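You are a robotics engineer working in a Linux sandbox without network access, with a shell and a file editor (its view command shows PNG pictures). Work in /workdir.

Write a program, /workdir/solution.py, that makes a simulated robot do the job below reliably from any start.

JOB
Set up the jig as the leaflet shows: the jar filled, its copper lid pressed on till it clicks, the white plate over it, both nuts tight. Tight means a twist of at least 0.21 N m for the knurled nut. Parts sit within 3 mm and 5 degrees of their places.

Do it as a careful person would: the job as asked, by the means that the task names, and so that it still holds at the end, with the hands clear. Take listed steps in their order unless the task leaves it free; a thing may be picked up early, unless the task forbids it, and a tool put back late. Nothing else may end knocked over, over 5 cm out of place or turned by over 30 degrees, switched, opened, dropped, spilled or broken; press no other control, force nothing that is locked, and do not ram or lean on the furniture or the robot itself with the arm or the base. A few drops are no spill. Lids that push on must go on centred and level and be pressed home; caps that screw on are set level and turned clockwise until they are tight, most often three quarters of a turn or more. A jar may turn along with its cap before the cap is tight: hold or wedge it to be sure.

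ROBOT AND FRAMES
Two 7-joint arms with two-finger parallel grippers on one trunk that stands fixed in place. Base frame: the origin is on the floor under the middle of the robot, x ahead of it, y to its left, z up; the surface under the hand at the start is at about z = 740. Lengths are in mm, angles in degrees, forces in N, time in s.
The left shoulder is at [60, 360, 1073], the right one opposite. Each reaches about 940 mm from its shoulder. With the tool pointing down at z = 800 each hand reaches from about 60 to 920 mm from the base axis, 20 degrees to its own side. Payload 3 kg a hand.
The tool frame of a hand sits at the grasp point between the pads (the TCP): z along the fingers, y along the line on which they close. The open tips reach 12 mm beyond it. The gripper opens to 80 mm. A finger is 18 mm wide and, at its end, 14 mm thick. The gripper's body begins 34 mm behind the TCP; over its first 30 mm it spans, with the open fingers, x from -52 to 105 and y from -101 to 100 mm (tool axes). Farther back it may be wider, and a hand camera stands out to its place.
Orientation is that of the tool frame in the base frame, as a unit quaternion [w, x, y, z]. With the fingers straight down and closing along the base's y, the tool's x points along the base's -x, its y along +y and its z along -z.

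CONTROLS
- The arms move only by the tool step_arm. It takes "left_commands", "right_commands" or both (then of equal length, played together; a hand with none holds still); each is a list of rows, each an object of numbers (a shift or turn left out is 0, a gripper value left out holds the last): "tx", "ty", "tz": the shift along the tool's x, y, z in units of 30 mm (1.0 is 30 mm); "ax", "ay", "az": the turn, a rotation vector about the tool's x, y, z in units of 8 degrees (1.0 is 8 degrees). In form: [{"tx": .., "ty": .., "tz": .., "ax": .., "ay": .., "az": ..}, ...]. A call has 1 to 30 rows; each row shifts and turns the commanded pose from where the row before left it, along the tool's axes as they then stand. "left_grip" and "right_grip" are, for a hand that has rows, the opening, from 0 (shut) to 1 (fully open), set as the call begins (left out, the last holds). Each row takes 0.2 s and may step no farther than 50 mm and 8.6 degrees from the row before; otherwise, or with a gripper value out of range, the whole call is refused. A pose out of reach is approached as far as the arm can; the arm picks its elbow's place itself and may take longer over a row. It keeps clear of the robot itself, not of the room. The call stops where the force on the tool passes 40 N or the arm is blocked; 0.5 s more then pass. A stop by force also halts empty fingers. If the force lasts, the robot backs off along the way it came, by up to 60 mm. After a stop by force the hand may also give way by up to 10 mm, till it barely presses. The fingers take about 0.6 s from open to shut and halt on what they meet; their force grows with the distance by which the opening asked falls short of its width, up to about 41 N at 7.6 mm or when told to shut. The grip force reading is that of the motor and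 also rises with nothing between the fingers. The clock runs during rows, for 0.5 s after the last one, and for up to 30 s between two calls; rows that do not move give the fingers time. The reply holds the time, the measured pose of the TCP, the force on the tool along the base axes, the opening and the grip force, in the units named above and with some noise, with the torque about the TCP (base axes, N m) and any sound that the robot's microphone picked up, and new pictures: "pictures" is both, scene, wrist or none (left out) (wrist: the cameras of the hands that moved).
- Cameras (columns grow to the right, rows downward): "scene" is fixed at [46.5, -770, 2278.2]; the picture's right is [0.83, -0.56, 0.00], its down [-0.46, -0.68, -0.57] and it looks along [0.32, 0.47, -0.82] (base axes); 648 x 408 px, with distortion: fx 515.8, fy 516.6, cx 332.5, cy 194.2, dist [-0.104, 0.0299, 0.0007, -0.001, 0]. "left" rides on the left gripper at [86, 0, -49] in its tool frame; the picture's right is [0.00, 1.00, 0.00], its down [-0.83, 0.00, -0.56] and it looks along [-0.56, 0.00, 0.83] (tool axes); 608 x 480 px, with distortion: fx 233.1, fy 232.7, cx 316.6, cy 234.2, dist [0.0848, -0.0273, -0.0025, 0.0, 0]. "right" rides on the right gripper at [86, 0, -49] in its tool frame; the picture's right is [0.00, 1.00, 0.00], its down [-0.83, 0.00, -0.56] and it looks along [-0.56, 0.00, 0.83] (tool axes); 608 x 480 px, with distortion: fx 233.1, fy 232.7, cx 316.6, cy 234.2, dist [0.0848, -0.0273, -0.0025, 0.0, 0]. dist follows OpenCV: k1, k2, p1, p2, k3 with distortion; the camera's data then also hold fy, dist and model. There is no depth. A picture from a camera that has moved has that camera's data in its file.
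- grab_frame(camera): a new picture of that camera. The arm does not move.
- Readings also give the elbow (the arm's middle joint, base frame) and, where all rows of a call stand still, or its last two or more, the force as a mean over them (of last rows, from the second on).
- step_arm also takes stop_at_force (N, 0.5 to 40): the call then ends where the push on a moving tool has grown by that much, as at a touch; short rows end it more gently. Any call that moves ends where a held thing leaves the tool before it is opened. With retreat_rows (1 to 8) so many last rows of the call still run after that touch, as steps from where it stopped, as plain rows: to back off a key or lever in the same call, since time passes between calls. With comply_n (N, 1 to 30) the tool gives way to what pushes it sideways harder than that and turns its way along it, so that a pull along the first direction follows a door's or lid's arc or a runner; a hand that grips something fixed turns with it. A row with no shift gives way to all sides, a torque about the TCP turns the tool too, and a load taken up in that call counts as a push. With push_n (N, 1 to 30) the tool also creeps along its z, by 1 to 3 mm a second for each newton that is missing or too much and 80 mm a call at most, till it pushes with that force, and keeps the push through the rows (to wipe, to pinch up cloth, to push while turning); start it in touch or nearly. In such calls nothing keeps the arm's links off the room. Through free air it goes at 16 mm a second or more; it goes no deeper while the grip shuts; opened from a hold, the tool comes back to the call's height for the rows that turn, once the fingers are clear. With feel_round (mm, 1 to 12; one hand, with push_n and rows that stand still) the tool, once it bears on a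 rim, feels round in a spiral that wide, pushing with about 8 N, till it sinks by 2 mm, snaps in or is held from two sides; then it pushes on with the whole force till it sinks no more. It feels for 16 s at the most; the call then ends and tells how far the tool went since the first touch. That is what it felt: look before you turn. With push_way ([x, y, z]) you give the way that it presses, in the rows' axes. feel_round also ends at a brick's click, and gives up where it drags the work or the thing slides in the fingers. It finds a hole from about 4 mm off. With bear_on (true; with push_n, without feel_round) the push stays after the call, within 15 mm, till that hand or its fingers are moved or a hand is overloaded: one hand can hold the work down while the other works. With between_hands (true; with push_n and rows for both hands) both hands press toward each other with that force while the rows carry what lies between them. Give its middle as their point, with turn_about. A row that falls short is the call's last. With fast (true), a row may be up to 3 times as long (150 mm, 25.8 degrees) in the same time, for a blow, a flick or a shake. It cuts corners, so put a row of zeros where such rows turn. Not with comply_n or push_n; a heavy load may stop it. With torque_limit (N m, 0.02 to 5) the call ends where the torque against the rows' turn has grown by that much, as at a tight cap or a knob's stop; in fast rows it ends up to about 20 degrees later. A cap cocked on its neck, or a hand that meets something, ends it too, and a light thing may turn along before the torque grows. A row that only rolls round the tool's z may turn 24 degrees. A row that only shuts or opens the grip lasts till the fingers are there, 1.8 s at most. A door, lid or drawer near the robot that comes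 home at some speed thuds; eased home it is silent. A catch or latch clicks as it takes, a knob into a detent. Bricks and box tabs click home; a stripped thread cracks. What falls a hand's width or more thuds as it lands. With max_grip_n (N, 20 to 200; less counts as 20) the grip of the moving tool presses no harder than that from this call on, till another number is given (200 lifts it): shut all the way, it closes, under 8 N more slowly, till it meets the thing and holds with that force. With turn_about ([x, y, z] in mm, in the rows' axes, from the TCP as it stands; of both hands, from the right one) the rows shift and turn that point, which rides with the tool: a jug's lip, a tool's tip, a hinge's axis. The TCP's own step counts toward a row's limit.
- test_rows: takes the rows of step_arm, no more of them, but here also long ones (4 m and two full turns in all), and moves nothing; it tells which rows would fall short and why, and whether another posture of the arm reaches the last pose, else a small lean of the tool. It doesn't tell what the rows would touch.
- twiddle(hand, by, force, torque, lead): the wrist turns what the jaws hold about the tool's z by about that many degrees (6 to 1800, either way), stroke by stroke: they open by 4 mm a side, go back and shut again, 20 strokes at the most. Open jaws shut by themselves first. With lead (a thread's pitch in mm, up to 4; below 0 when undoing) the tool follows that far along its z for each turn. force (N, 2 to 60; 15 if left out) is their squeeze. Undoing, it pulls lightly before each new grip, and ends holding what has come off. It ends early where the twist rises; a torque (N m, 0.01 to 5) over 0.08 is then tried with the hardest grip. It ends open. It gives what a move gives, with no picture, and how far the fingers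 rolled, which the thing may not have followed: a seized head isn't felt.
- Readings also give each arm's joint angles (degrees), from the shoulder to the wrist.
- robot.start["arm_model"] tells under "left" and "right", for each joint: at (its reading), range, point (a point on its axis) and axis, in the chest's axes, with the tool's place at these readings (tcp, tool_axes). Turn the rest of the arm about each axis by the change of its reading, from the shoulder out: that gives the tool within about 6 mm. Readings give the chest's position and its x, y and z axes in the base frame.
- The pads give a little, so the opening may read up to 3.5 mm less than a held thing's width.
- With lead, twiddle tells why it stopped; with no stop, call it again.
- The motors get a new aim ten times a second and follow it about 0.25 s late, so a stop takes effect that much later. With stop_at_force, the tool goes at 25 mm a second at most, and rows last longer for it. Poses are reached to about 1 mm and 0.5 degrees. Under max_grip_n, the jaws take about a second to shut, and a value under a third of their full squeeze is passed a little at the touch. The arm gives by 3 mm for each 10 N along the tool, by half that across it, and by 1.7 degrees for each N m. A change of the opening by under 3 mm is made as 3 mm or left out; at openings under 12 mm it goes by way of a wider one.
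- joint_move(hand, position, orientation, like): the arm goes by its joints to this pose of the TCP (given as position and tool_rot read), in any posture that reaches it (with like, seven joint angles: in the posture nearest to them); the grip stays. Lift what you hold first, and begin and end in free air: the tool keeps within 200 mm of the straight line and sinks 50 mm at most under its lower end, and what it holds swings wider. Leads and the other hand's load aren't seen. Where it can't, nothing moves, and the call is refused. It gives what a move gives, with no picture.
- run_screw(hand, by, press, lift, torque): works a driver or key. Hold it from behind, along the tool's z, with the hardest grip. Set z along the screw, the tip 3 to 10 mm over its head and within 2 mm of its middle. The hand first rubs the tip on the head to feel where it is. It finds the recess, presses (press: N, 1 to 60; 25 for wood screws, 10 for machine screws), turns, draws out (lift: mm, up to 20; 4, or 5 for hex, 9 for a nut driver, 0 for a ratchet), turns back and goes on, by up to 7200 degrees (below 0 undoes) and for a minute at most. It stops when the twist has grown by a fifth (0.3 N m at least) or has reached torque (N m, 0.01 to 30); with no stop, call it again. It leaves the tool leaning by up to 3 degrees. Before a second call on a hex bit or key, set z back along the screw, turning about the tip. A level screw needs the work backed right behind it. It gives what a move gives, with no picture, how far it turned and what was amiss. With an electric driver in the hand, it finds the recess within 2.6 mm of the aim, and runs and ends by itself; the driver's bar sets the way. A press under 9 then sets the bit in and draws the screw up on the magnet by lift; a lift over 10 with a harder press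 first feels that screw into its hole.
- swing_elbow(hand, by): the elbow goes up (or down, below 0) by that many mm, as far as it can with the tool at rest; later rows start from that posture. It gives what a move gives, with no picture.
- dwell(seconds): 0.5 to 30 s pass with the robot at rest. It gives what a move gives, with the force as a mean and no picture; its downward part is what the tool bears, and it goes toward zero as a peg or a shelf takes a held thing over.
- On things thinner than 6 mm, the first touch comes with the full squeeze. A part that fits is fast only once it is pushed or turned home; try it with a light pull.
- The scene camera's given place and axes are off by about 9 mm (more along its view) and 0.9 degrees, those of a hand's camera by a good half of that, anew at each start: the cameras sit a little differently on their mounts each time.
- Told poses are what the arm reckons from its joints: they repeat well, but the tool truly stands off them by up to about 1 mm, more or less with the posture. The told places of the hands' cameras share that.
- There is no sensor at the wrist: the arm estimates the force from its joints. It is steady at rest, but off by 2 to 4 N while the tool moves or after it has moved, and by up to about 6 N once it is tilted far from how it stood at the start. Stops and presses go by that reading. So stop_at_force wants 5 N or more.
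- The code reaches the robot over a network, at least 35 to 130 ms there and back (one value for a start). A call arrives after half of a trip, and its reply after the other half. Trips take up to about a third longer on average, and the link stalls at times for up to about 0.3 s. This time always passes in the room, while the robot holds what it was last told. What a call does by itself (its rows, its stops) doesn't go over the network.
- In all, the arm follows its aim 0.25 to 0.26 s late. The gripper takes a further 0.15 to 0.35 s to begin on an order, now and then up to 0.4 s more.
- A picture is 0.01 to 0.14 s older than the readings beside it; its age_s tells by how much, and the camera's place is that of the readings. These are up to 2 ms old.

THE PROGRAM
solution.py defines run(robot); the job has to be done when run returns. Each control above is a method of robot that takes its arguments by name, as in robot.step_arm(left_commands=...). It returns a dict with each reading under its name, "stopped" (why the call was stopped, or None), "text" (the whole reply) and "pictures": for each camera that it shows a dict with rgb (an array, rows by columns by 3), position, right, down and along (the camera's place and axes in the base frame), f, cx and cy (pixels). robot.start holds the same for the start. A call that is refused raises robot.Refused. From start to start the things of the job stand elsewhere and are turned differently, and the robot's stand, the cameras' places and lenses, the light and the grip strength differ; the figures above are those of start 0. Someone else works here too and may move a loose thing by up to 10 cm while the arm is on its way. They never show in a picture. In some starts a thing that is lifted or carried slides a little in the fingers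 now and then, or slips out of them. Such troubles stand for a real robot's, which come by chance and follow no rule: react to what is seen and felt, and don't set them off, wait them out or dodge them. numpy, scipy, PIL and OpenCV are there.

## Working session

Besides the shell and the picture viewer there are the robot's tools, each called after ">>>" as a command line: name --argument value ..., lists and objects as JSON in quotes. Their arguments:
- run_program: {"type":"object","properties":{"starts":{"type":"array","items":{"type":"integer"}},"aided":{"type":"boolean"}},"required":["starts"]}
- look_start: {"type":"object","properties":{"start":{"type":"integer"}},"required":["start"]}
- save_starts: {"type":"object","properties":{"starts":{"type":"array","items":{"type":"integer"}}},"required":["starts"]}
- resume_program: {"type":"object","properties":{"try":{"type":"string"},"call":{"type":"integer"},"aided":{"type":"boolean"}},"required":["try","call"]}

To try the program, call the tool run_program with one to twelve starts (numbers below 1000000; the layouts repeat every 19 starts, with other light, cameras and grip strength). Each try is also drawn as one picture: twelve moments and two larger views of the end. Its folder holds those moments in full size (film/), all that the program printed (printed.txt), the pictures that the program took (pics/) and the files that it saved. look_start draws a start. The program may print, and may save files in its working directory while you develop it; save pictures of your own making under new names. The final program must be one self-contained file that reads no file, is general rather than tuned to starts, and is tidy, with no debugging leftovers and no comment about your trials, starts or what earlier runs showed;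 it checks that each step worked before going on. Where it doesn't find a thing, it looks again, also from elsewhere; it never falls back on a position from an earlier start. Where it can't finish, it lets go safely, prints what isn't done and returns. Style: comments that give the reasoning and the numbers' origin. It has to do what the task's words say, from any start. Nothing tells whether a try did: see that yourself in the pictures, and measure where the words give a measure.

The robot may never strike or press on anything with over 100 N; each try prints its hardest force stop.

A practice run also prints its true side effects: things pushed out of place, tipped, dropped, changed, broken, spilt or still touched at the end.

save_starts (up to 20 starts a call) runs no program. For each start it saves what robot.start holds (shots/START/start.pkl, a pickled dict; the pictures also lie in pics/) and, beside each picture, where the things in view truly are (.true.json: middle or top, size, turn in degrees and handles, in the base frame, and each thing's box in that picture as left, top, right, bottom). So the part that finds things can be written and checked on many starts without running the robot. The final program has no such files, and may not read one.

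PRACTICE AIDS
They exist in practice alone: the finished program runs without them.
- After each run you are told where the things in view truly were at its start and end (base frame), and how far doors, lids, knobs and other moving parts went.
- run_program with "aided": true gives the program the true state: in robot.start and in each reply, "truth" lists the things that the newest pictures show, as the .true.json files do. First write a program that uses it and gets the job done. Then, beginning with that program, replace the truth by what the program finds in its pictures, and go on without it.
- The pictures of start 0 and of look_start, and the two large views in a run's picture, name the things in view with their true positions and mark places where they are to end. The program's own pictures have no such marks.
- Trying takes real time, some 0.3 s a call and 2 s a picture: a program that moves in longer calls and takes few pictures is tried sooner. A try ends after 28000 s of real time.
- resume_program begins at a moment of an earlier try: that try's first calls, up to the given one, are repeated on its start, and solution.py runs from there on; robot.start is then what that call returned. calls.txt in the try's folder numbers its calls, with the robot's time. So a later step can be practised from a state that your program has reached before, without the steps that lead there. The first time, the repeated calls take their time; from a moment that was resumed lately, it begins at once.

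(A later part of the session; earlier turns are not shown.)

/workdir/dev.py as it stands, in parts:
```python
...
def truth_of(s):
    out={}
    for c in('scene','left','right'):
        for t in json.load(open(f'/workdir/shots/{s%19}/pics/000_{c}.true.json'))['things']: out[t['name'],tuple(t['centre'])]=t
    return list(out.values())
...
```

```bash
cd /workdir; cat src/p5.py; cat src/z_dev.py; cat dev.py fell.py
```

```text
# ---------------------------------------------------------------------------
# The job
# ---------------------------------------------------------------------------
PITCHES = (0, 10, -10, 18, -18, 25, -25, 32, -32, -40)
# The jaws' opening while they hold each part; the pads give about a millimetre.
HELD_WIDTH = {"ring": 11.2, "jar": 1.6, "bundle": 42.0, "lid": 71.2, "spacer": 19.0,
              "plate": 57.6, "washer": 23.2, "nut": 28.8}
# Where each part's foot comes to rest: the heights of the stack, added up.
SEAT = {"ring": BASE_TOP, "jar": DISC_TOP, "bundle": DISC_TOP + JAR_FLOOR, "lid": DISC_TOP + 131,
        "spacer": SHOULDER, "plate": SHOULDER + 25, "washer": SHOULDER + 35, "nut": SHOULDER + 43}


class Retry(Exception):
    """A step went wrong in a way that a fresh look may mend."""


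def grips_on(part, arm, pitches):
    """All ways in which an arm might take a part."""
    for pitch in pitches:
        # A leaning finger's corner hangs lower than its tip.
        low = max(TIP * np.cos(np.radians(pitch)) + 9.5 * abs(np.sin(np.radians(pitch))), TIP) + 0.8
        if part.kind == "plate":
            for yaw in part.yaw + 180 * np.arange(-2, 3):
                yield Grip(arm, yaw, pitch, (0, 0, 11), 80, 68)
            continue
        for yaw in arm.yaws(7.5):
            if part.kind == "ring":         # by its wall, high enough for the inner finger to clear the disc
                for side in (1, -1):
                    yield Grip(arm, yaw, pitch, (0, side * (part.radius - RING_WALL / 2), low + 5), 28, 24)
            elif part.kind == "jar":        # too wide for the jaws: by its rim
                for side in (1, -1):
                    yield Grip(arm, yaw, pitch, (0, side * (part.radius - 1), part.height - 8), 24, 16)
            elif part.kind == "lid":        # from inside, as fingers outside would meet the jar
                yield Grip(arm, yaw, pitch, (0, 0, low + 2.5), 50, 50)
            elif part.kind == "bundle":     # by its very top, which ends 28 mm under the jar's rim
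                for x in (-4, 4):
                    yield Grip(arm, yaw, pitch, (x - 7 * np.sin(np.radians(pitch)), 0, part.height + 1), 62, 48)
            else:
                height = {"spacer": 19, "washer": low, "nut": low + 2}[part.kind]
                yield Grip(arm, yaw, pitch, (0, 0, height), 2 * part.radius + 12, 2 * part.radius + 7)


class Job:
    def __init__(self, robot):
        self.robot = robot
        self.left, self.right = Arm(robot, "left"), Arm(robot, "right")
        self.loose, self.placed, self.fixtures = [], [], []
        self.missing = {"ring": 1, "jar": 1, "bundle": 3, "lid": 1, "spacer": 2, "plate": 1, "washer": 2, "nut": 2}
        self.jig = self.leaflet = self.label = self.working = None

    # ----- moving about --------------------------------------------------

    def park(self, arm):
        arm.rise(TRAVEL)
        arm.move([480, 430 * arm.side, 1080], (0, 0, 0), step=45)

    def use(self, arm):
        """One arm works at a time; the other waits beside its own shoulder."""
        if self.working is not arm:
            self.park(self.left if arm is self.right else self.right)
            self.working = arm

    def travel(self, arm, position, angles, **options):
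        """Up, across and nowhere near anything."""
        self.use(arm)
        arm.rise(min(position[2], TRAVEL) if "step" not in options else position[2])
        if not arm.move(position, angles, **options):
            raise Retry(f"the {arm.name} arm was stopped: {arm.stopped or 'out of reach'}")

    def obstacles(self, near, but=None):
        jig = self.jig
        clouds = [block(at(jig.centre, TABLE), BASE_HALF, BASE_TOP - TABLE, jig.yaw), self.leaflet.points]
        for side in (1, -1):
            clouds += [tube(at(jig.post(side), BASE_TOP), POST_RADIUS, SHOULDER - BASE_TOP),
                       tube(at(jig.post(side), SHOULDER), STUD_RADIUS, STUD_TOP - SHOULDER)]
        clouds += [block(at(rest.foot, TABLE), (72, 32), REST_HEIGHT, rest.yaw) for rest in self.fixtures]
        cloud = np.vstack(clouds + [p.surface() for p in self.loose + self.placed if p is not but])
        # The hand widens upward: low things matter only near the fingers.
        return cloud[np.linalg.norm(cloud[:, :2] - near[:2], axis=1) < 190 + 0.7 * (cloud[:, 2] - TABLE)]

    # ----- looking -------------------------------------------------------

    def glance(self, arm, position, yaw):
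        """A picture from there, or from as near as the arm reaches."""
        self.travel(arm, arm.within_reach(position, tool_axes(yaw), 12), (yaw, 0, 0), opening=80)
        return arm.look()

    def get_bearings(self):
        """Find the jig, calibrate both cameras on it, and find the leaflet and the parts."""
        spots = [spot_jig(View(self.robot.start["pictures"][a.name])) for a in (self.left, self.right)]
        for arm, x, y in ((self.left, 600, 100), (self.right, 600, -200), (self.left, 600, 350)):
            if max(score for score, _ in spots) < 0.6:
                spots.append(spot_jig(self.glance(arm, (x, y, 1100), 0)))
        score, rough = max(spots, key=lambda s: s[0])
        if score < 0.45:
            raise Failed("the jig was not found")
        views, facing_leaflet = [], []
        for arm in (self.left, self.right):
            def tour(stops):
                return [self.glance(arm, rough.centre + (dx, dy * arm.side, z), yaw * arm.side).picture
                        for dx, dy, z, yaw in stops]

            pictures = tour(((-150, 40, 1090, 0), (-60, 0, 980, 0), (0, 0, 980, 70), (0, 60, 980, -90), (-20, 20, 980, -175)))
            arm.mount, arm.jig, share = calibrate(pictures)
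            if share < 0.6:
                pictures += tour(((-30, 0, 1030, -135), (-30, 30, 1030, -45), (-30, 0, 1030, 35)))
                arm.mount, arm.jig, share = calibrate(pictures)
            if share < 0.5:
                raise Failed(f"the {arm.name} camera could not be calibrated")
            pictures += tour(((20, 250, 1000, -175), (0, 380, 1000, -90), (10, 260, 1000, 0), (-120, 260, 1000, 0)))
            own = [View(p, arm.mount) for p in pictures]
            views += own
            facing_leaflet += own[:2] + own[-2:]
        self.jig = self.right.jig
        self.leaflet = Leaflet(facing_leaflet, self.jig)
        self.take_stock(views, (WORK_X, WORK_Y))

    def take_stock(self, views, area):
        """Forget the loose parts in an area and find them anew."""
        (x0, x1), (y0, y1) = area
        self.loose = [p for p in self.loose if not (x0 + p.radius < p.foot[0] < x1 - p.radius
                                                    and y0 + p.radius < p.foot[1] < y1 - p.radius)]

        def taken(grid):
            d = grid - self.jig.centre[:2]
            base = (abs(d @ self.jig.front[:2]) < BASE_HALF[0] + 1) & (abs(d @ self.jig.side[:2]) < BASE_HALF[1] + 1)
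            return np.any([base, self.leaflet.covers(grid)] + [p.covers(grid, 1) for p in self.loose], 0)

        wanted = {k: n - sum(p.kind == k for p in self.loose) for k, n in self.missing.items()}
        for part in find_parts(views, area, taken, wanted):
            self.loose.append(part)
            if part.kind == "jar":
                part.yaw = label_way(part, views_of(part.foot, views, 8))
            if part.kind == "plate":
                self.fixtures = [part]

    def survey(self, centre, half=190.0):
        """Look at an area from four sides and take stock of it."""
        arm = self.left if centre[1] > self.jig.centre[1] else self.right
        stops = ((-60, 0), (40, 70), (30, -90), (40, -175))
        views = [self.glance(arm, at(centre, 1000) + d * heading(yaw * arm.side), yaw * arm.side) for d, yaw in stops]
        self.take_stock(views, ((centre[0] - half, centre[0] + half), (centre[1] - half, centre[1] + half)))

    def candidates(self, kind):
        """The loose parts of a kind; if none is known, the table is searched for one."""
        places = [self.jig.centre + (dx, dy, 0) for dy in (-260, 260, 0, -500, 500) for dx in (-110, 110)]
        for place in places:
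            if any(p.kind == kind for p in self.loose):
                break
            self.survey(place)
        parts = [p for p in self.loose if p.kind == kind]
        if not parts:
            raise Failed(f"no {kind} was found")
        return parts

    # ----- taking and setting down ---------------------------------------

    def top(self, grip, kind):
        """The height of the TCP at which the part that it holds clears the studs."""
        return max(TRAVEL, STUD_TOP + 20 + grip.offset[2])

    def plan_pick(self, parts, arms, pitches, onward=None):
        """The least awkward part and grip; onward(grip) adds the cost of setting it in place."""
        best = (np.inf, None, None)
        for part, arm in itertools.product(parts, arms):
            obstacles = self.obstacles(part.foot, but=part)
            for grip in grips_on(part, arm, pitches):
                if 0.15 * abs(grip.pitch) < best[0]:      # the least that it could cost
                    cost = grip.cost(part.foot, grip.yaw, grip.opening, obstacles, self.top(grip, part.kind))
                    if cost < best[0] and onward:
                        cost += onward(grip)
                    if cost < best[0]:
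                        best = (cost, part, grip)
        return best

    def plan_place(self, grip, kind, foot, yaws=None, but=None):
        """The cost and the yaw of the best way to set a held part's foot there."""
        obstacles = self.obstacles(foot, but)
        width = max(grip.release, HELD_WIDTH[kind])
        return min((grip.cost(foot, yaw, width, obstacles, self.top(grip, kind)), yaw)
                   for yaw in (grip.arm.yaws(7.5) if yaws is None else yaws))

    def pick(self, part, grip):
        """Close in on a part, looking again at every stage as someone may have moved it, and lift it."""
        arm, kind = grip.arm, part.kind
        tcp, angles = grip.pose(part.foot)
        self.travel(arm, at(tcp, TRAVEL + 20), angles, opening=80)
        views, known = [], part.foot.copy()
        for stage in range(3):
            tcp, angles = grip.pose(part.foot)
            if stage == 1:
                above = tcp + max(45, 25 + part.height - grip.offset[2]) * UP
                arm.move(above, angles, opening=grip.opening)
                arm.settle(above, angles)
            elif stage == 2 and arm.lower(tcp[2]) and arm.position[2] > tcp[2] + 1.5:
                arm.rise(TRAVEL)
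                self.survey(part.foot)
                raise Retry(f"the hand met something over the {part}")
            views.append(arm.look())
            fitted, share = fit_part(part, views, 5 if stage == 0 else 2)
            alone = fit_part(fitted, views[-1:], 1.5)[1]
            self.note("look", stage, fitted.foot, round(share, 2), round(alone, 2))
            others = [p for p in self.loose if p is not part and apart(p.foot, part.foot) < 220]
            gone = stage == 0 and any(still_there(p, views[0]) is False for p in others) and not self.doubted
            if stage < 2 and (alone < 0.7 * ENOUGH[kind][1] or apart(fitted.foot, known) > 8 or gone):
                self.doubted = gone
                arm.rise(TRAVEL)
                self.survey(known)
                raise Retry(f"things round the {part} are not where they were")
            if alone > 0.7 * ENOUGH[kind][1]:
                part.foot, part.yaw = fitted.foot, fitted.yaw if kind == "plate" else part.yaw
                if kind == "plate":
                    grip.yaw += wrap(part.yaw - grip.yaw, 180)
        self.doubted = False
        tcp, angles = grip.pose(part.foot)
        arm.settle(at(tcp, arm.aim[2]), angles)
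        width = arm.jaws(80 if kind == "lid" else 0, 20 if kind == "bundle" else 200)
        self.note("grip", width, arm.position, arm.force, arm.torque)
        arm.look()
        if not self.holds(arm, kind):
            arm.jaws(grip.opening)
            arm.rise(TRAVEL)
            self.survey(part.foot)
            raise Retry(f"the jaws missed the {part}")
        # The jaws centre the part between them, but along them it stays where it stood.
        grip.offset[[0, 2]] = (turn([0, 0, -grip.yaw]) @ (arm.position - part.foot))[[0, 2]]
        self.loose.remove(part)
        arm.rise(arm.aim[2] + 20, step=8)
        arm.look()
        self.check_held(grip, kind)
        arm.rise(self.top(grip, kind))
        arm.look()
        self.check_held(grip, kind)

    doubted = False

    def note(self, *words):
        pass

    def holds(self, arm, kind):
        return abs(arm.width - HELD_WIDTH[kind]) < {"jar": 1.1, "bundle": 5.0}.get(kind, 3.0)

    def check_held(self, grip, kind):
        if not self.holds(grip.arm, kind):
            grip.arm.look()
            self.note("slipped", grip.arm.width, grip.arm.position, grip.arm.text[-300:])
            grip.arm.rise(TRAVEL)
            grip.arm.jaws(80)
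            grip.arm.look()
            raise Failed(f"the {kind} slipped")

    def look_in_hand(self, grip, kind, yaw):
        arm = grip.arm
        view = arm.look()
        axes = arm.axes @ grip.stance.T
        tilt = Rotation.from_matrix(axes @ turn([0, 0, -yaw])).as_rotvec(degrees=True)
        guess = Part(kind, arm.position - axes @ grip.offset, yaw + tilt[2], tilt[:2])
        part, share = fit_part(guess, [view], 4, 3, 3)
        self.note("in hand", (part.foot - guess.foot) @ arm.axes, part.tilt - guess.tilt, round(share, 2), "centre",
                  (part.foot + turn([*part.tilt, 0]) @ UP * part.height / 2 - arm.position) @ arm.axes)
        if kind in ("ring", "jar") and share > ENOUGH[kind][1]:
            axes = turn([*part.tilt, 0]) @ turn([0, 0, guess.yaw])
            grip.offset, grip.stance = axes.T @ (arm.position - part.foot), axes.T @ arm.axes

    def bring(self, grip, kind, foot, yaw, gap):
        """Carry the held part to `gap` over a place."""
        arm = grip.arm
        tcp, angles = grip.pose(foot, yaw)
        try:
            self.travel(arm, at(tcp, self.top(grip, kind)), angles, step=30)
        except Retry as e:
            self.check_held(grip, kind)
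            raise Failed(str(e))
        arm.move(tcp + (gap + 6) * UP, step=25)
        self.check_held(grip, kind)
        self.look_in_hand(grip, kind, yaw)
        tcp, angles = grip.pose(foot, yaw)
        arm.settle(tcp + gap * UP, angles)
        arm.look()
        return tcp

    def let_go(self, grip):
        arm = grip.arm
        arm.jaws(grip.release)
        arm.rise(arm.aim[2] + 25, step=10)
        arm.rise(TRAVEL)
        arm.look()

    def set_in(self, grip, kind, foot, yaw, gap, slack=2.0, over=6):
        """Lower the held part till it rests. If it catches on the way, feel round for the way in."""
        arm = grip.arm
        z = self.bring(grip, kind, foot, yaw, gap)[2]
        arm.lower(z - over)
        self.note("touch", arm.position, round(arm.position[2] - z, 1), arm.force)
        if arm.position[2] > z + slack:
            arm.look()
            arm.play(STILL * 3, push_n=8, feel_round=4, push_way=list(map(float, arm.axes.T @ -UP)))
            self.note("felt", arm.position, round(arm.position[2] - z, 1))
            arm.anchor()
            if arm.position[2] > z + slack:
                arm.lower(z - over)
        arm.look()
        self.check_held(grip, kind)
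        if arm.position[2] > z + slack:
            arm.rise(arm.aim[2] + 10)
            raise Failed(f"the {kind} did not go in")

    def done_with(self, kind, foot, yaw=0.0):
        self.missing[kind] -= 1
        self.placed.append(Part(kind, foot, yaw))

    # ----- the steps -----------------------------------------------------

    def fetch(self, kind, arms, pitches, seat, yaws=None):
        """Pick a part so that it can be set at seat(arm). Gives the grip and the yaw to set it at."""
        parts, known = self.candidates(kind), {}

        def onward(grip):
            key = (grip.arm, grip.pitch, grip.offset[1], yaws and grip.yaw)
            if key not in known:
                known[key] = self.plan_place(grip, kind, seat(grip.arm), yaws and yaws(grip, parts[0]))
            return known[key]

        cost, part, grip = self.plan_pick(parts, arms, pitches, lambda g: onward(g)[0])
        if part is None:
            return None, None
        yaw = onward(grip)[1]
        self.note("plan", part, grip.arm.name, round(cost, 1), grip.yaw, grip.pitch, grip.offset, yaw)
        self.pick(part, grip)
        return grip, yaw

    def relay(self, kind, arm):
        """Move a part that an arm cannot take upright to a clear place where it can."""
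        cost, part, grip = self.plan_pick(self.candidates(kind), (self.left, self.right), PITCHES)
        if part is None:
            raise Failed(f"the hand cannot get at a {kind}")
        self.note("relay", part, grip.arm.name, round(cost, 1), grip.yaw, grip.pitch)
        best = (np.inf, None, None)
        for dx, dy in itertools.product((-150, -125, -175), range(-120, 121, 30)):
            spot = Part(kind, at(self.jig.centre + (dx, dy, 0), TABLE))
            cloud = self.obstacles(spot.foot, but=part)
            room = np.linalg.norm(cloud[:, :2] - spot.foot[:2], axis=1).min() - spot.radius
            if room > 15 and 200 / min(room, 60) + 0.002 * abs(dy) < best[0]:
                cost, yaw = self.plan_place(grip, kind, spot.foot, but=part)
                if cost < 10:
                    best = (200 / min(room, 60) + 0.002 * abs(dy), spot, yaw)
        _, spot, yaw = best
        if spot is None:
            raise Failed(f"there is no room to set a {kind} down")
        self.pick(part, grip)
        self.set_in(grip, kind, spot.foot, yaw, 12, slack=4)
        self.let_go(grip)
        self.loose.append(spot)

    def middle(self, kind):
        return lambda arm: at(arm.jig.centre, SEAT[kind] + arm.jig.rise)

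    def put_ring(self):
        seat = self.middle("ring")
        grip, yaw = self.fetch("ring", (self.right, self.left), PITCHES, seat)
        self.set_in(grip, "ring", seat(grip.arm), yaw, 14)
        self.let_go(grip)
        self.done_with("ring", seat(grip.arm))

    def put_jar(self):
        seat = self.middle("jar")

        def label_to_front(grip, jar):
            return [grip.arm.mid_yaw + wrap(grip.yaw + self.jig.yaw + 180 - jar.yaw - grip.arm.mid_yaw)]

        grip, yaw = self.fetch("jar", (self.left, self.right), PITCHES, seat, label_to_front)
        self.set_in(grip, "jar", seat(grip.arm), yaw, 26)
        self.let_go(grip)
        self.done_with("jar", seat(grip.arm))

    def put_bundle(self):
        way, radius = ((41, 29), (139, 29), (-90, 24))[3 - self.missing["bundle"]]
        arm, known = self.left, {}
        foot = self.middle("bundle")(arm) + radius * heading(self.jig.yaw + way)
        obstacles = self.obstacles(foot)

        def onward(grip):
            """The cost, the yaw and the fall of the lowest release that the jar's rim and the studs allow."""
            key = (grip.pitch, grip.offset[0])
            if key not in known:
                yaws = arm.mid_yaw + wrap(self.jig.yaw + way + np.add.outer([0, 180], [-12, -6, 0, 6, 12]).ravel() - arm.mid_yaw)
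                known[key] = (np.inf, None, None)
                for yaw in yaws:
                    for fall in range(0, 31, 2):
                        cost = grip.cost(foot + fall * UP, yaw, 44, obstacles, self.top(grip, "bundle"), 0)
                        if cost < np.inf:
                            known[key] = min(known[key], (0.2 * cost + fall, yaw, fall))
                            break
            return known[key]

        cost, part, grip = self.plan_pick(self.candidates("bundle"), (arm,), PITCHES, lambda g: onward(g)[0])
        _, yaw, fall = onward(grip)
        self.note("plan", part, round(cost, 1), grip.yaw, grip.pitch, grip.offset, yaw, fall)
        self.pick(part, grip)
        tcp = self.bring(grip, "bundle", foot, yaw, 146)
        arm.lower(tcp[2] + fall - 3)
        self.note("touch", round(arm.position[2] - tcp[2], 1), foot)
        arm.look()
        self.let_go(grip)
        self.glance(arm, at(self.jig.centre, 1000) + 60 * heading(yaw), yaw)
        self.done_with("bundle", foot)

    def put_lid(self):
        seat = self.middle("lid")
        grip, yaw = self.fetch("lid", (self.left, self.right), (0,), seat)
        arm = grip.arm
        self.set_in(grip, "lid", seat(arm), yaw, 22, slack=4)
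        for push in (22, 30):
            arm.play(STILL * 8, push_n=push)
            self.note("push", arm.position, arm.force)
            if "snap" in arm.text:
                break
        arm.anchor()
        self.let_go(grip)
        self.done_with("lid", seat(arm))

    def put_on_stud(self, kind, arm):
        def seat(arm):
            return at(arm.jig.post(arm.side), SEAT[kind] + arm.jig.rise + {"nut": 8, "spacer": 11}.get(kind, 0))

        grip, yaw = self.fetch(kind, (arm,), (0,), seat)
        if grip is None:
            self.relay(kind, arm)
            grip, yaw = self.fetch(kind, (arm,), (0,), seat)
        self.set_in(grip, kind, seat(arm), yaw, STUD_TOP + 8 - seat(arm)[2], over=0 if kind == "spacer" else 6)
        if kind == "nut":
            self.tighten(arm)
        self.let_go(grip)
        self.done_with(kind, at(seat(arm), SEAT[kind]))

    def tighten(self, arm):
        for _ in range(8):
            arm.read(self.robot.twiddle(hand=arm.name, by=1800, force=20, torque=0.3, lead=1.25))
            arm.anchor()
            self.note("twiddle", arm.position, arm.angles, arm.width, arm.stopped, [l for l in arm.text.split("\n") if "roll" in l])
            if arm.stopped:
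                break

    def put_plate(self):
        seat = self.middle("plate")

        def along_jig(grip, plate):
            return [self.jig.yaw + 90, self.jig.yaw - 90]

        grip, yaw = self.fetch("plate", (self.right, self.left), (0,), seat, along_jig)
        self.set_in(grip, "plate", seat(grip.arm), yaw, STUD_TOP + 8 - SEAT["plate"])
        self.let_go(grip)
        self.done_with("plate", seat(grip.arm), yaw)

    def steps(self):
        steps = [("finding the jig and the parts", self.get_bearings), ("the ring", self.put_ring), ("the jar", self.put_jar)]
        steps += [(f"bundle {n}", self.put_bundle) for n in (1, 2, 3)] + [("the lid", self.put_lid)]
        for kind in ("spacer", "washer", "nut"):
            steps += [(f"the {arm.name} {kind}", lambda k=kind, a=arm: self.put_on_stud(k, a)) for arm in (self.right, self.left)]
            if kind == "spacer":
                steps.append(("the plate", self.put_plate))
        return steps

    def run(self):
        for name, step in self.steps():
            self.note("==", name)
            for _ in range(6):
                try:
                    step()
                    break
                except Retry as trouble:
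                    print(f"{name}: {trouble}; trying again")
        self.park(self.working)


def run(robot):
    Job(robot).run()


# ======== development only ========
import traceback, json, sys
np.set_printoptions(suppress=True, precision=1, linewidth=200)
_LOG = []
class _Spy:
    def __init__(s, robot): s._r, s.n, s.start, s.Refused, s.t = robot, 0, robot.start, robot.Refused, 0
    def __getattr__(s, name):
        def call(**kw):
            rep = s.rep = getattr(s._r, name)(**kw); s.n += 1; s.t = rep.get("time_s", s.t)
            keys = ('time_s', 'left_', 'right_', 'chest', 'left joints', 'right joints')
            extra = [l for l in rep.get("text", "").split("\n") if not l.startswith(keys)]
            if name == "grab_frame":
                arm = getattr(s.job, kw["camera"])
                s.shots.append(dict(n=s.n, hand=arm.name, mount=list(arm.mount), width=arm.width, pos=list(arm.position), axes=arm.axes.tolist(), truth=[(t["name"], t["centre"], t["yaw"], t["tilt"]) for t in rep.get("truth", [])]))
                for t in rep.get("truth", []):
                    k = t["name"].split()[-1]; c = np.array(t["centre"])
                    if k == s.kind and arm.width < 79 and np.linalg.norm(c - arm.position) < (110 if k == "jar" else 75):
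                        _LOG.append(f"      {s.n} true {k} in tool {(c - arm.position) @ arm.axes} tilt {t['tilt']} w {arm.width} at {c}")
            elif extra and name == "step_arm":
                extra = [l.replace("the force on the tool changed by as much as was asked", "touch").split("; the commanded")[0] for l in extra if not l.startswith("stops so far") and "as much as was asked" not in l]
                if not extra: return rep
                _LOG.append(f"      {s.n} {extra}"[:260])
            return rep
        return call
def _note(self, *words):
    if words[0] == "==": self.robot.kind = [w for w in words[1].split() if not w.isdigit()][-1]
    _LOG.append(f"{self.robot.n} " + " ".join(str(w).replace("\n", "|") for w in words))
Job.note = _note
def run(robot):
    spy = _Spy(robot); spy.shots = []
    job = spy.job = Job(spy)
    import builtins
    def say(*a): _LOG.append(f"{spy.n} PRINT " + " ".join(map(str, a))); builtins.print(spy.n, *a)
    globals()["print"] = say
    try:
        job.run()
    except Exception:
        _LOG.append(traceback.format_exc()); builtins.print(spy.n, traceback.format_exc()[-120:])
    open("log.txt", "w").write("\n".join(_LOG)); json.dump(spy.shots, open("shots.json", "w"))
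import glob,json,sys,pickle,time
src=''.join(open(f).read() for f in sorted(glob.glob('/workdir/src/p*.py')))
open('/workdir/v/_all.py','w').write(src)
exec(compile(src,'/workdir/v/_all.py','exec'))
import geo
np.set_printoptions(suppress=True,linewidth=200,precision=2)
def pics(run,h): return [geo.load(f) for f in sorted(glob.glob(f'/workdir/runs/{run}/pics/*_{h}.png')) if '/000_' not in f]
def truth_of(s):
    out={}
    for c in('scene','left','right'):
        for t in json.load(open(f'/workdir/shots/{s%19}/pics/000_{c}.true.json'))['things']: out[t['name'],tuple(t['centre'])]=t
    return list(out.values())
def draw(v,curves,z=1,box=None,gain=1.3,img=None):
    im=np.clip((v.rgb if img is None else img)*gain,0,255).astype(np.uint8)
    if box is None: box=(0,0,im.shape[1],im.shape[0])
    x0,y0,x1,y1=[int(a) for a in box]
    im=cv2.warpAffine(im,np.array([[z,0,-x0*z],[0,z,-y0*z]],float),((x1-x0)*z,(y1-y0)*z),flags=cv2.INTER_CUBIC)
    for P in curves:
        for u in (v.project(P) if P.shape[1]==3 else P):
            if np.all(np.abs(u)<1e4): cv2.circle(im,(int(round((u[0]-x0)*z)),int(round((u[1]-y0)*z))),1 if z>1 else 0,(255,0,0) if P.shape[1]==3 else (0,255,0),-1)
    return im[::-1,::-1].copy()
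def sheet(ims,cols,f='/workdir/v/a.png',scale=1):
    h=max(i.shape[0] for i in ims);w=max(i.shape[1] for i in ims);M=np.zeros((-(-len(ims)//cols)*h,cols*w,3),np.uint8)
    for k,i in enumerate(ims): M[k//cols*h:k//cols*h+i.shape[0],k%cols*w:k%cols*w+i.shape[1]]=i if i.ndim==3 else i[...,None]
    if scale!=1: M=cv2.resize(M,None,fx=scale,fy=scale,interpolation=cv2.INTER_AREA)
    geo.save(f,M)
def shots(run):
    off=dict(left=[],right=[]);out={};fs=sorted([f for f in glob.glob(f'/workdir/runs/{run}/pics/*.png') if '/000_' not in f],key=lambda f:int(f.split('/')[-1].split('_')[0]))
    for s,f in zip(json.load(open(f'/workdir/runs/{run}/shots.json')),fs):
        p=geo.load(f);off[s['hand']].append(np.array(p['position'])-s['pos']-np.array(s['axes'])@CAMERA_IN_TOOL);p['position']=np.array(p['position'])-np.median(off[s['hand']],0)
        v=View(p,np.array(s['mount']),s['width']);v.s=s;v.tcp=np.array(s['pos']);v.tool=np.array(s['axes']);out[s['n']]=v
    return out
from dev import *
import re,os
def cases():
    if os.path.exists('v/fell.pkl'): return pickle.load(open('v/fell.pkl','rb'))
    out=[]
    for d in sorted(glob.glob('runs/019_start*')):
        S=shots(d[5:])
        for l in open(d+'/log.txt'):
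            m=re.match(r'\d+ FELL (\w+) \[(.*?)\] yaw (\S+) tilt (\S+) from .* shots (\d+) (\d+)',l)
            if not m: continue
            V=[v for n,v in S.items() if int(m[5])<n<=int(m[6])]; c=np.array(m[2].split(),float)
            if len(V)<4 or c[2]<700: continue
            T={}
            for v in V:
                for t in v.s['truth']:
                    T={k:x for k,x in T.items() if not(k[0]==t[0] and apart(k[1],t[1])<8)}; T[t[0],tuple(t[1])]=t
            out.append(dict(run=d[5:],kind=m[1],c=c,tilt=float(m[4]),truth=list(T.values()),pics=[(v.picture,v.mount,v.opening) for v in V]))
    pickle.dump(out,open('v/fell.pkl','wb')); return out
def views(c): return [View(*p) for p in c['pics']]
if __name__=='__main__':
    C=cases(); print(len(C)); ims=[]
    want=[('nut',180),('nut',43),('nut',0),('spacer',90),('washer',90),('bundle',90),('jar',90),('lid',180),('lid',23),('plate',13)]
    for k,t in want:
        c=[c for c in C if c['kind']==k and c['tilt']==t][0]
        for v in views(c)[:4:2]+views(c)[3:]:
            r=int({'bundle':70,'jar':110,'lid':70,'plate':130}.get(k,25)); u=v.project(c['c'])
            ims.append(cv2.resize(draw(v,[],3,(u[0]-r,u[1]-r,u[0]+r,u[1]+r),1.1),(230,230),interpolation=cv2.INTER_AREA))
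    sheet(ims,6)
```

```bash
cd /workdir; cat exp/slip.py; grep -h -i "slip\|left the tool" runs/01[5678]*/log.txt | cut -c1-220 | head -50
```

```text
np.set_printoptions(suppress=True, precision=1, linewidth=200)
def run(robot):
    L=[]
    class Spy:
        def __init__(s): s.start=robot.start; s.rep=None
        def __getattr__(s,n):
            def f(**k):
                s.rep=getattr(robot,n)(**k); return s.rep
            return f
    R=Spy(); arm=Arm(R,'left')
    def bundles(): return [np.array(t['centre'],float) for t in R.rep['truth'] if 'bundle' in t['name']]
    arm.move((650,380,1050),(0,0,0),opening=80); arm.look()
    c=max(bundles(),key=lambda p:p[1])
    conds=list(itertools.product((20,200),(851,825)))
    rng=np.random.default_rng(int(c[0]))
    for rep in range(32):
        if rep%4==0: rng.shuffle(conds)
        F,z=conds[rep%4]
        if c[2]<790: L.append(f'{rep} lying'); break
        arm.rise(880); arm.move(at(c,880),opening=60); arm.move(at(c,z),step=15); arm.jaws(0,F); w=arm.width
        goal=np.array([800 if c[0]<700 else 590,555,z+50.]); ok=True
        for p in (at(c,z+50),at((c[0],555),z+50),goal,at(goal,z+8)):
            if not arm.move(p,step=30): ok=False;break
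        txt=[l[:62] for l in arm.text.split('\n') if 'heard' in l or 'stopped' in l]
        arm.look(); th=min([t for t in R.rep['truth'] if 'bundle' in t['name']],key=lambda t:np.linalg.norm(np.array(t['centre'])-arm.position))
        o=(np.array(th['centre'])-arm.position)@arm.axes-(0,0,z-795)
        if txt or abs(o[2])>1.6 or abs(o[0])>3 or th['tilt']>2: L.append(f"{rep} F{F} z{z} t{R.rep.get('time_s')} {arm.position} {o} tilt {th['tilt']} w{w} {arm.width} {txt}")
        if ok: arm.lower(z-3)
        arm.jaws(60); arm.rise(880); arm.look(); c=min(bundles(),key=lambda p:apart(p,arm.position))
    open('log.txt','w').write('\n'.join(L))
      158 ['heard: thud', 'stopped in row 8 (left hand): the held thing left the tool']
160 slipped 0.0 [ 635.6  461.1 1066.8] 20.0, -352.9, 1396.8]|left joints allow a turn about the tool's z of: [190.0, -140.0]|chest position: [0.1, -0.1, 1073.1]|chest axes: [[1.0, 0.0, 0.0], [0.0, 1.0, 0.0], [0.0, 0.0, 1
    raise Failed(f"the {kind} slipped")
<run_path>.Failed: the bundle slipped
0 k21 t33 z195 dy0 [-97.8  80.1 224.2] tilt 0 w28.1 ['heard: thud', 'stopped in row 4 (left hand): the held thing left the tool; ']
      191 ['heard: thud', 'stopped in row 3 (left hand): the held thing left the tool']
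192 slipped 0.4 [ 791.3  357.4 1067.4] 9.1, -357.9, 1396.9]|left joints allow a turn about the tool's z of: [150.0, -180.0]|chest position: [-0.3, -0.0, 1073.2]|chest axes: [[1.0, 0.0, 0.0], [0.0, 1.0, 0.0], [0.0, 0.0, 1
<run_path>.Retry: the left arm was stopped: stopped in row 3 (left hand): the held thing left the tool; the commanded pose is now the measured one
    raise Failed(f"the {kind} slipped")
<run_path>.Failed: the bundle slipped
      185 ['heard: thud', 'stopped in row 7 (left hand): the held thing left the tool']
186 slipped 21.5 [ 792.1  260.8 1066.5] 8.2, -362.0, 1396.8]|left joints allow a turn about the tool's z of: [120.0, -230.0]|chest position: [-0.1, -0.2, 1072.9]|chest axes: [[1.0, 0.0, 0.0], [0.0, 1.0, 0.0], [0.0, 0.0, 
<run_path>.Retry: the left arm was stopped: stopped in row 7 (left hand): the held thing left the tool; the commanded pose is now the measured one
    raise Failed(f"the {kind} slipped")
<run_path>.Failed: the bundle slipped
0 F20 z851 tNone [691.2 554.7 900.1] [-59.6   0.3  49.2] tilt 0 w42.0 32.0 ['stopped in row 4 (left hand): the held thing left the tool; th']
4 F20 z825 tNone [799.6 554.6 874.7] [24.6 -3.2 49.7] tilt 0 w42.4 1.2 ['stopped in row 8 (left hand): the held thing left the tool; th']
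15 F20 z851 tNone [798.7 556.7 900.8] [-1.9 -0.5 49.8] tilt 0 w41.6 33.2 ['stopped in row 2 (left hand): the held thing left the tool; th']
28 F20 z851 tNone [797.1 551.  901.3] [-4.2 -4.8 49.3] tilt 3 w42.0 37.2 ['stopped in row 2 (left hand): the held thing left the tool; th']
4 F200 z825 tNone [591.2 554.5 874.5] [-55.8  -1.4  48.5] tilt 3 w43.2 29.9 ['stopped in row 8 (left hand): the held thing left the tool; th']
15 F200 z851 tNone [769.3 555.8 902. ] [49.1 -0.2 48.1] tilt 7 w41.9 21.6 ['stopped in row 7 (left hand): the held thing left the tool; th']
20 F200 z851 tNone [800.1 554.8 901.6] [-2.6 16.6 47.7] tilt 10 w41.9 19.6 ['stopped in row 2 (left hand): the held thing left the tool; th']
21 F20 z851 tNone [801.  563.  901.1] [-1.2 -0.6 50.1] tilt 0 w41.9 26.2 ['stopped in row 2 (left hand): the held thing left the tool; th']
25 F20 z851 tNone [736.5 555.  901.2] [52.1  1.5 50.4] tilt 0 w41.9 12.2 ['stopped in row 6 (left hand): the held thing left the tool; th']
4 F200 z825 tNone [800.7 554.5 875.2] [ 3.  -5.5 48.2] tilt 5 w43.3 33.1 ['stopped in row 2 (left hand): the held thing left the tool; th']
8 F200 z851 tNone [588.8 553.3 900.6] [-42. -93.  50.] tilt 0 w41.7 13.3 ['stopped in row 1 (left hand): the held thing left the tool; th']
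20 F200 z851 tNone [589.8 553.5 900.5] [-2.4 83.8 81.3] tilt 89 w41.7 28.9 ['stopped in row 2 (left hand): the held thing left the tool; th']
```

```bash
cd /workdir; cat runs/017_start13/log.txt | cut -c1-200 | grep -v "true \|look " | head -90; python -c "
from dev import *
for s in range(19):
    T=truth_of(s); print(s,[(t['name'].split()[-1][:3],int(t['centre'][0]),int(t['centre'][1])) for t in T if t['name'].split()[-1] in('spacer','washer','nut','plate','ring','nest')])
"
```

```text
0 == finding the jig and the parts
38 == the ring
38 plan ring at (800, -178) right 6.3 60.0 18 [ 0.  61.4 20.1] 45.0
55 PRINT the ring: things round the ring at (800, -178) are not where they were; trying again
55 plan ring at (765, -230) right 6.4 75.0 18 [ 0.  61.4 20.1] 45.0
68 grip 11.0 [ 705.6 -214.2  759.7] [2.4 0.2 1.4] [-0.   0.4  0.2]
76 in hand [-2.  -0.   0.1] [-0.2  0.3] 0.78 centre [  1.3 -61.5  10.2]
82 touch [695.5  92.1 771.6] 1.4 [-0.1 -0.4  1.5]
87 == the jar
87 plan jar at (804, 283) left 0.3 -45.0 0 [  0.  -53.5 134. ] -85.11305286857632
102 grip 1.5 [766.7 244.3 874.6] [-0.1  0.4  2.8] [-0.1  0.2  0.1]
110 in hand [-0.8  0.5 -0.1] [-0.9  0.3] 0.44 centre [ 0.5 54.5 62.6]
114 touch [686.7  45.3 890.7] 1.8 [-0.1 -0.5  0.6]
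119 == bundle 1
119 plan bundle at (581, 431) 14.1 -15.0 -18 [  6.2   0.  111. ] -139.11305286857635 8
130 grip 42.0 [589.  428.9 850.6] [1.2 0.3 2.8] [0.1 0.1 0. ]
138 in hand [ 5.2 -1.3  0.8] [ 1.7 -1.2] 0.66 centre [-7.8 -0.9 55.2]
145 touch 6.9 [761.8  71.  759.6]
152 == bundle 2
152 plan bundle at (665, 429) 18.0 -15.0 -10 [  5.2   0.  111. ] -41.11305286857635 14
165 grip 42.5 [670.4 428.1 850.8] [ 0.  -0.6  1.9] [0.  0.2 0. ]
173 in hand [ 4.5 -0.8  0.7] [1.2 3.9] 0.72 centre [-4.4  0.8 56.2]
180 touch 11.4 [718.   71.1 759.6]
187 == bundle 3
187 plan bundle at (751, 438) 18.8 -45.0 -18 [  6.2   0.  111. ] 77.88694713142365 12
200 grip 43.1 [755.5 433.2 850.1] [0.9 2.3 1.5] [-0.4  0.1  0.1]
208 in hand [ 0.7 -2.5 -0.2] [-2.6 -0.1] 0.71 centre [-13.3  -1.8  53.4]
215 touch 10.5 [739.8  28.  759.6]
222 == the lid
222 plan lid at (636, 314) left 4.6 -15.0 0 [ 0.   0.  15.3] -37.5
237 grip 71.1 [635.5 314.3 754. ] [0.3 0.6 1.2] [-0.1  0.2 -0.1]
245 in hand [ 0.2  2.3 -2. ] [-0.5 -0.2] 0.85 centre [0.5 2.3 5.8]
251 touch [739.9  51.1 909.5] 8.1 [-0.5 -1.4  1.3]
      253 ['the left tool went since the first touch: [1.0, -0.5, -7.4]', 'stopped in row 3 (left hand): it sank and bears again, or is held from two sides']
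253 felt [740.8  50.5 901.9] 0.5
      255 ['heard: snap']
255 push [741.9  50.3 900.5] [-3.4  0.1 21. ]
259 == the right spacer
259 plan spacer at (665, -180) right 6.5 0.0 0 [ 0.  0. 19.] 7.5
274 grip 19.4 [ 665.6 -180.6  758.7] [ 0.3  0.9 -0.4] [-0.1  0.   0.1]
282 in hand [-0.8  0.1  0.3] [ 0.1 -0.1] 0.64 centre [-0.8  0.   6.4]
286 touch [739.8 -45.7 905.9] -0.4 [2.6 3.4 1.6]
291 == the left spacer
291 relay spacer at (687, -138) right 1.7 60.0 10
306 grip 19.5 [ 687.2 -137.9  758. ] [ 0.6 -1.   0.6] [0.1 0.2 0.2]
314 in hand [-2.4 -0.3  2.2] [-0.1  0.2] 1.0 centre [-1.3 -0.3  7.2]
320 touch [591.   49.6 758.2] 0.5 [ 0.1 -0.1 -0.4]
325 plan spacer at (590, 50) left 7.4 -15.0 0 [ 0.  0. 19.] -75.0
340 grip 19.2 [591.5  51.7 759.7] [-1.   0.2  2.2] [-0.   0.1 -0.1]
348 in hand [0.2 1.5 1. ] [-0.   0.1] 0.87 centre [0.1 1.5 7.8]
354 touch [739.4 148.7 955. ] 47.5 [-0.1 -0.8  1.9]
      356 ['the left tool went since the first touch: [0.1, -4.9, -54.5]', 'stopped in row 3 (left hand): it sank and bears again, or is held from two sides']
356 felt [739.7 143.8 900.5] -7.0
361 == the plate
361 plan plate at (603, -184) left 0.6 -91.41116815085945 0 [ 0.  0. 11.] -90.11305286857632
376 grip 57.5 [ 602.9 -182.9  763.9] [ 0.6 -0.2  2.2] [ 0.1  0.1 -0.1]
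384 in hand [-0.4  1.2 -1.4] [0.7 0.4] 0.59 centre [-0.5  1.2  3.9]
390 touch [739.7  51.5 912.4] -0.0 [0.2 0.4 3.1]
395 == the right washer
395 relay washer at (821, -330) right 0.1 15.0 0
411 grip 23.0 [ 821.4 -329.8  752.5] [-0.8  0.   0.2] [0.1 0.1 0.3]
419 in hand [-2.3 -0.4  1.6] [-0.  1.] 0.95 centre [-3.  -0.4 10.1]
425 touch [565.4  50.3 752.4] -0.2 [ 0.5 -0.3  0.3]
Traceback (most recent call last):
  File "solution.py", line 1372, in run
    job.run()
    ~~~~~~~^^
  File "solution.py", line 1326, in run
    step()
    ~~~~^^
  File "solution.py", line 1316, in <lambda>
    steps += [(f"the {arm.name} {kind}", lambda k=kind, a=arm: self.put_on_stud(k, a)) for arm in (self.right, self.left)]
                                                               ~~~~~~~~~~~~~~~~^^^^^^
  File "solution.py", line 1287, in put_on_stud
    self.set_in(grip, kind, seat(arm), yaw, STUD_TOP + 8 - seat(arm)[2], over=0 if kind == "spacer" else 6)
    ~~~~~~~~~~~^^^^^^^^^^^^^^^^^^^^^^^^^^^^^^^^^^^^^^^^^^^^^^^^^^^^^^^^^^^^^^^^^^^^^^^^^^^^^^^^^^^^^^^^^^^^
  File "solution.py", line 1148, in set_in
    arm = grip.arm
          ^^^^^^^^
AttributeError: 'NoneType' object has no attribute 'arm'
0 [('rin', 847, -197), ('pla', 623, -185), ('spa', 795, -95), ('was', 739, -190), ('spa', 755, -94), ('was', 719, -311), ('nut', 771, -340), ('nut', 823, -324)]
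1 [('rin', 810, -155), ('pla', 597, -220), ('spa', 652, -16), ('was', 683, -289), ('spa', 708, -120), ('was', 704, -355), ('nut', 741, -300), ('nut', 894, -308)]
2 [('rin', 828, -162), ('pla', 577, -127), ('spa', 650, -78), ('was', 655, -257), ('spa', 712, -127), ('was', 811, -306), ('nut', 735, -326), ('nut', 857, -311)]
3 [('rin', 834, -143), ('pla', 618, -278), ('spa', 617, -85), ('was', 729, -200), ('spa', 569, -84), ('was', 732, -369), ('nut', 770, -252), ('nut', 786, -341)]
4 [('rin', 829, -141), ('pla', 603, -188), ('spa', 651, -25), ('was', 736, -267), ('spa', 669, -159), ('was', 687, -259), ('nut', 881, -288), ('nut', 804, -273)]
5 [('rin', 809, -205), ('pla', 615, -253), ('spa', 614, -95), ('was', 703, -244), ('spa', 683, -158), ('was', 696, -334), ('nut', 749, -349), ('nut', 933, -261)]
6 [('rin', 797, -173), ('pla', 600, -182), ('spa', 677, -149), ('was', 665, -283), ('spa', 695, -228), ('was', 779, -363), ('nut', 756, -311), ('nut', 847, -347)]
7 [('rin', 837, -175), ('pla', 588, -194), ('spa', 651, -28), ('was', 712, -253), ('spa', 666, -161), ('was', 638, -370), ('nut', 745, -341), ('nut', 892, -290)]
8 [('rin', 815, -188), ('pla', 617, -132), ('spa', 699, -145), ('was', 603, -283), ('spa', 698, -193), ('was', 588, -328), ('nut', 748, -339), ('nut', 888, -329)]
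9 [('rin', 869, -174), ('pla', 600, -275), ('spa', 729, -178), ('was', 695, -288), ('spa', 663, -92), ('was', 713, -376), ('nut', 760, -324), ('nut', 746, -236)]
10 [('rin', 804, -165), ('pla', 613, -169), ('spa', 695, -104), ('was', 727, -278), ('spa', 694, -216), ('was', 685, -333), ('nut', 753, -341), ('nut', 893, -308)]
11 [('rin', 800, -180), ('pla', 585, -198), ('spa', 557, -39), ('was', 668, -263), ('spa', 686, -163), ('was', 658, -314), ('nut', 770, -298), ('nut', 779, -362)]
12 [('rin', 912, -180), ('pla', 587, -247), ('spa', 737, -178), ('was', 684, -244), ('spa', 743, -126), ('was', 678, -358), ('nut', 748, -229), ('nut', 762, -307)]
13 [('rin', 800, -178), ('pla', 603, -184), ('spa', 687, -138), ('was', 676, -242), ('spa', 665, -180), ('was', 822, -330), ('nut', 770, -322), ('nut', 887, -310)]
14 [('rin', 889, -194), ('pla', 579, -177), ('spa', 704, -141), ('was', 714, -255), ('spa', 649, -141), ('was', 646, -353), ('nut', 733, -196), ('nut', 861, -332)]
15 [('rin', 877, -189), ('pla', 581, -274), ('spa', 593, -76), ('was', 664, -267), ('spa', 659, -88), ('was', 684, -316), ('nut', 737, -208), ('nut', 788, -325)]
16 [('rin', 821, -191), ('pla', 600, -252), ('spa', 566, -41), ('was', 699, -290), ('spa', 715, -91), ('was', 686, -360), ('nut', 753, -333), ('nut', 886, -315)]
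17 [('rin', 814, -152), ('pla', 571, -128), ('spa', 661, -127), ('was', 647, -174), ('spa', 710, -183), ('was', 684, -322), ('nut', 815, -258), ('nut', 866, -304)]
18 [('rin', 799, -175), ('pla', 615, -138), ('spa', 672, -113), ('was', 684, -256), ('spa', 681, -172), ('was', 722, -331), ('nut', 776, -334), ('nut', 857, -325)]
```

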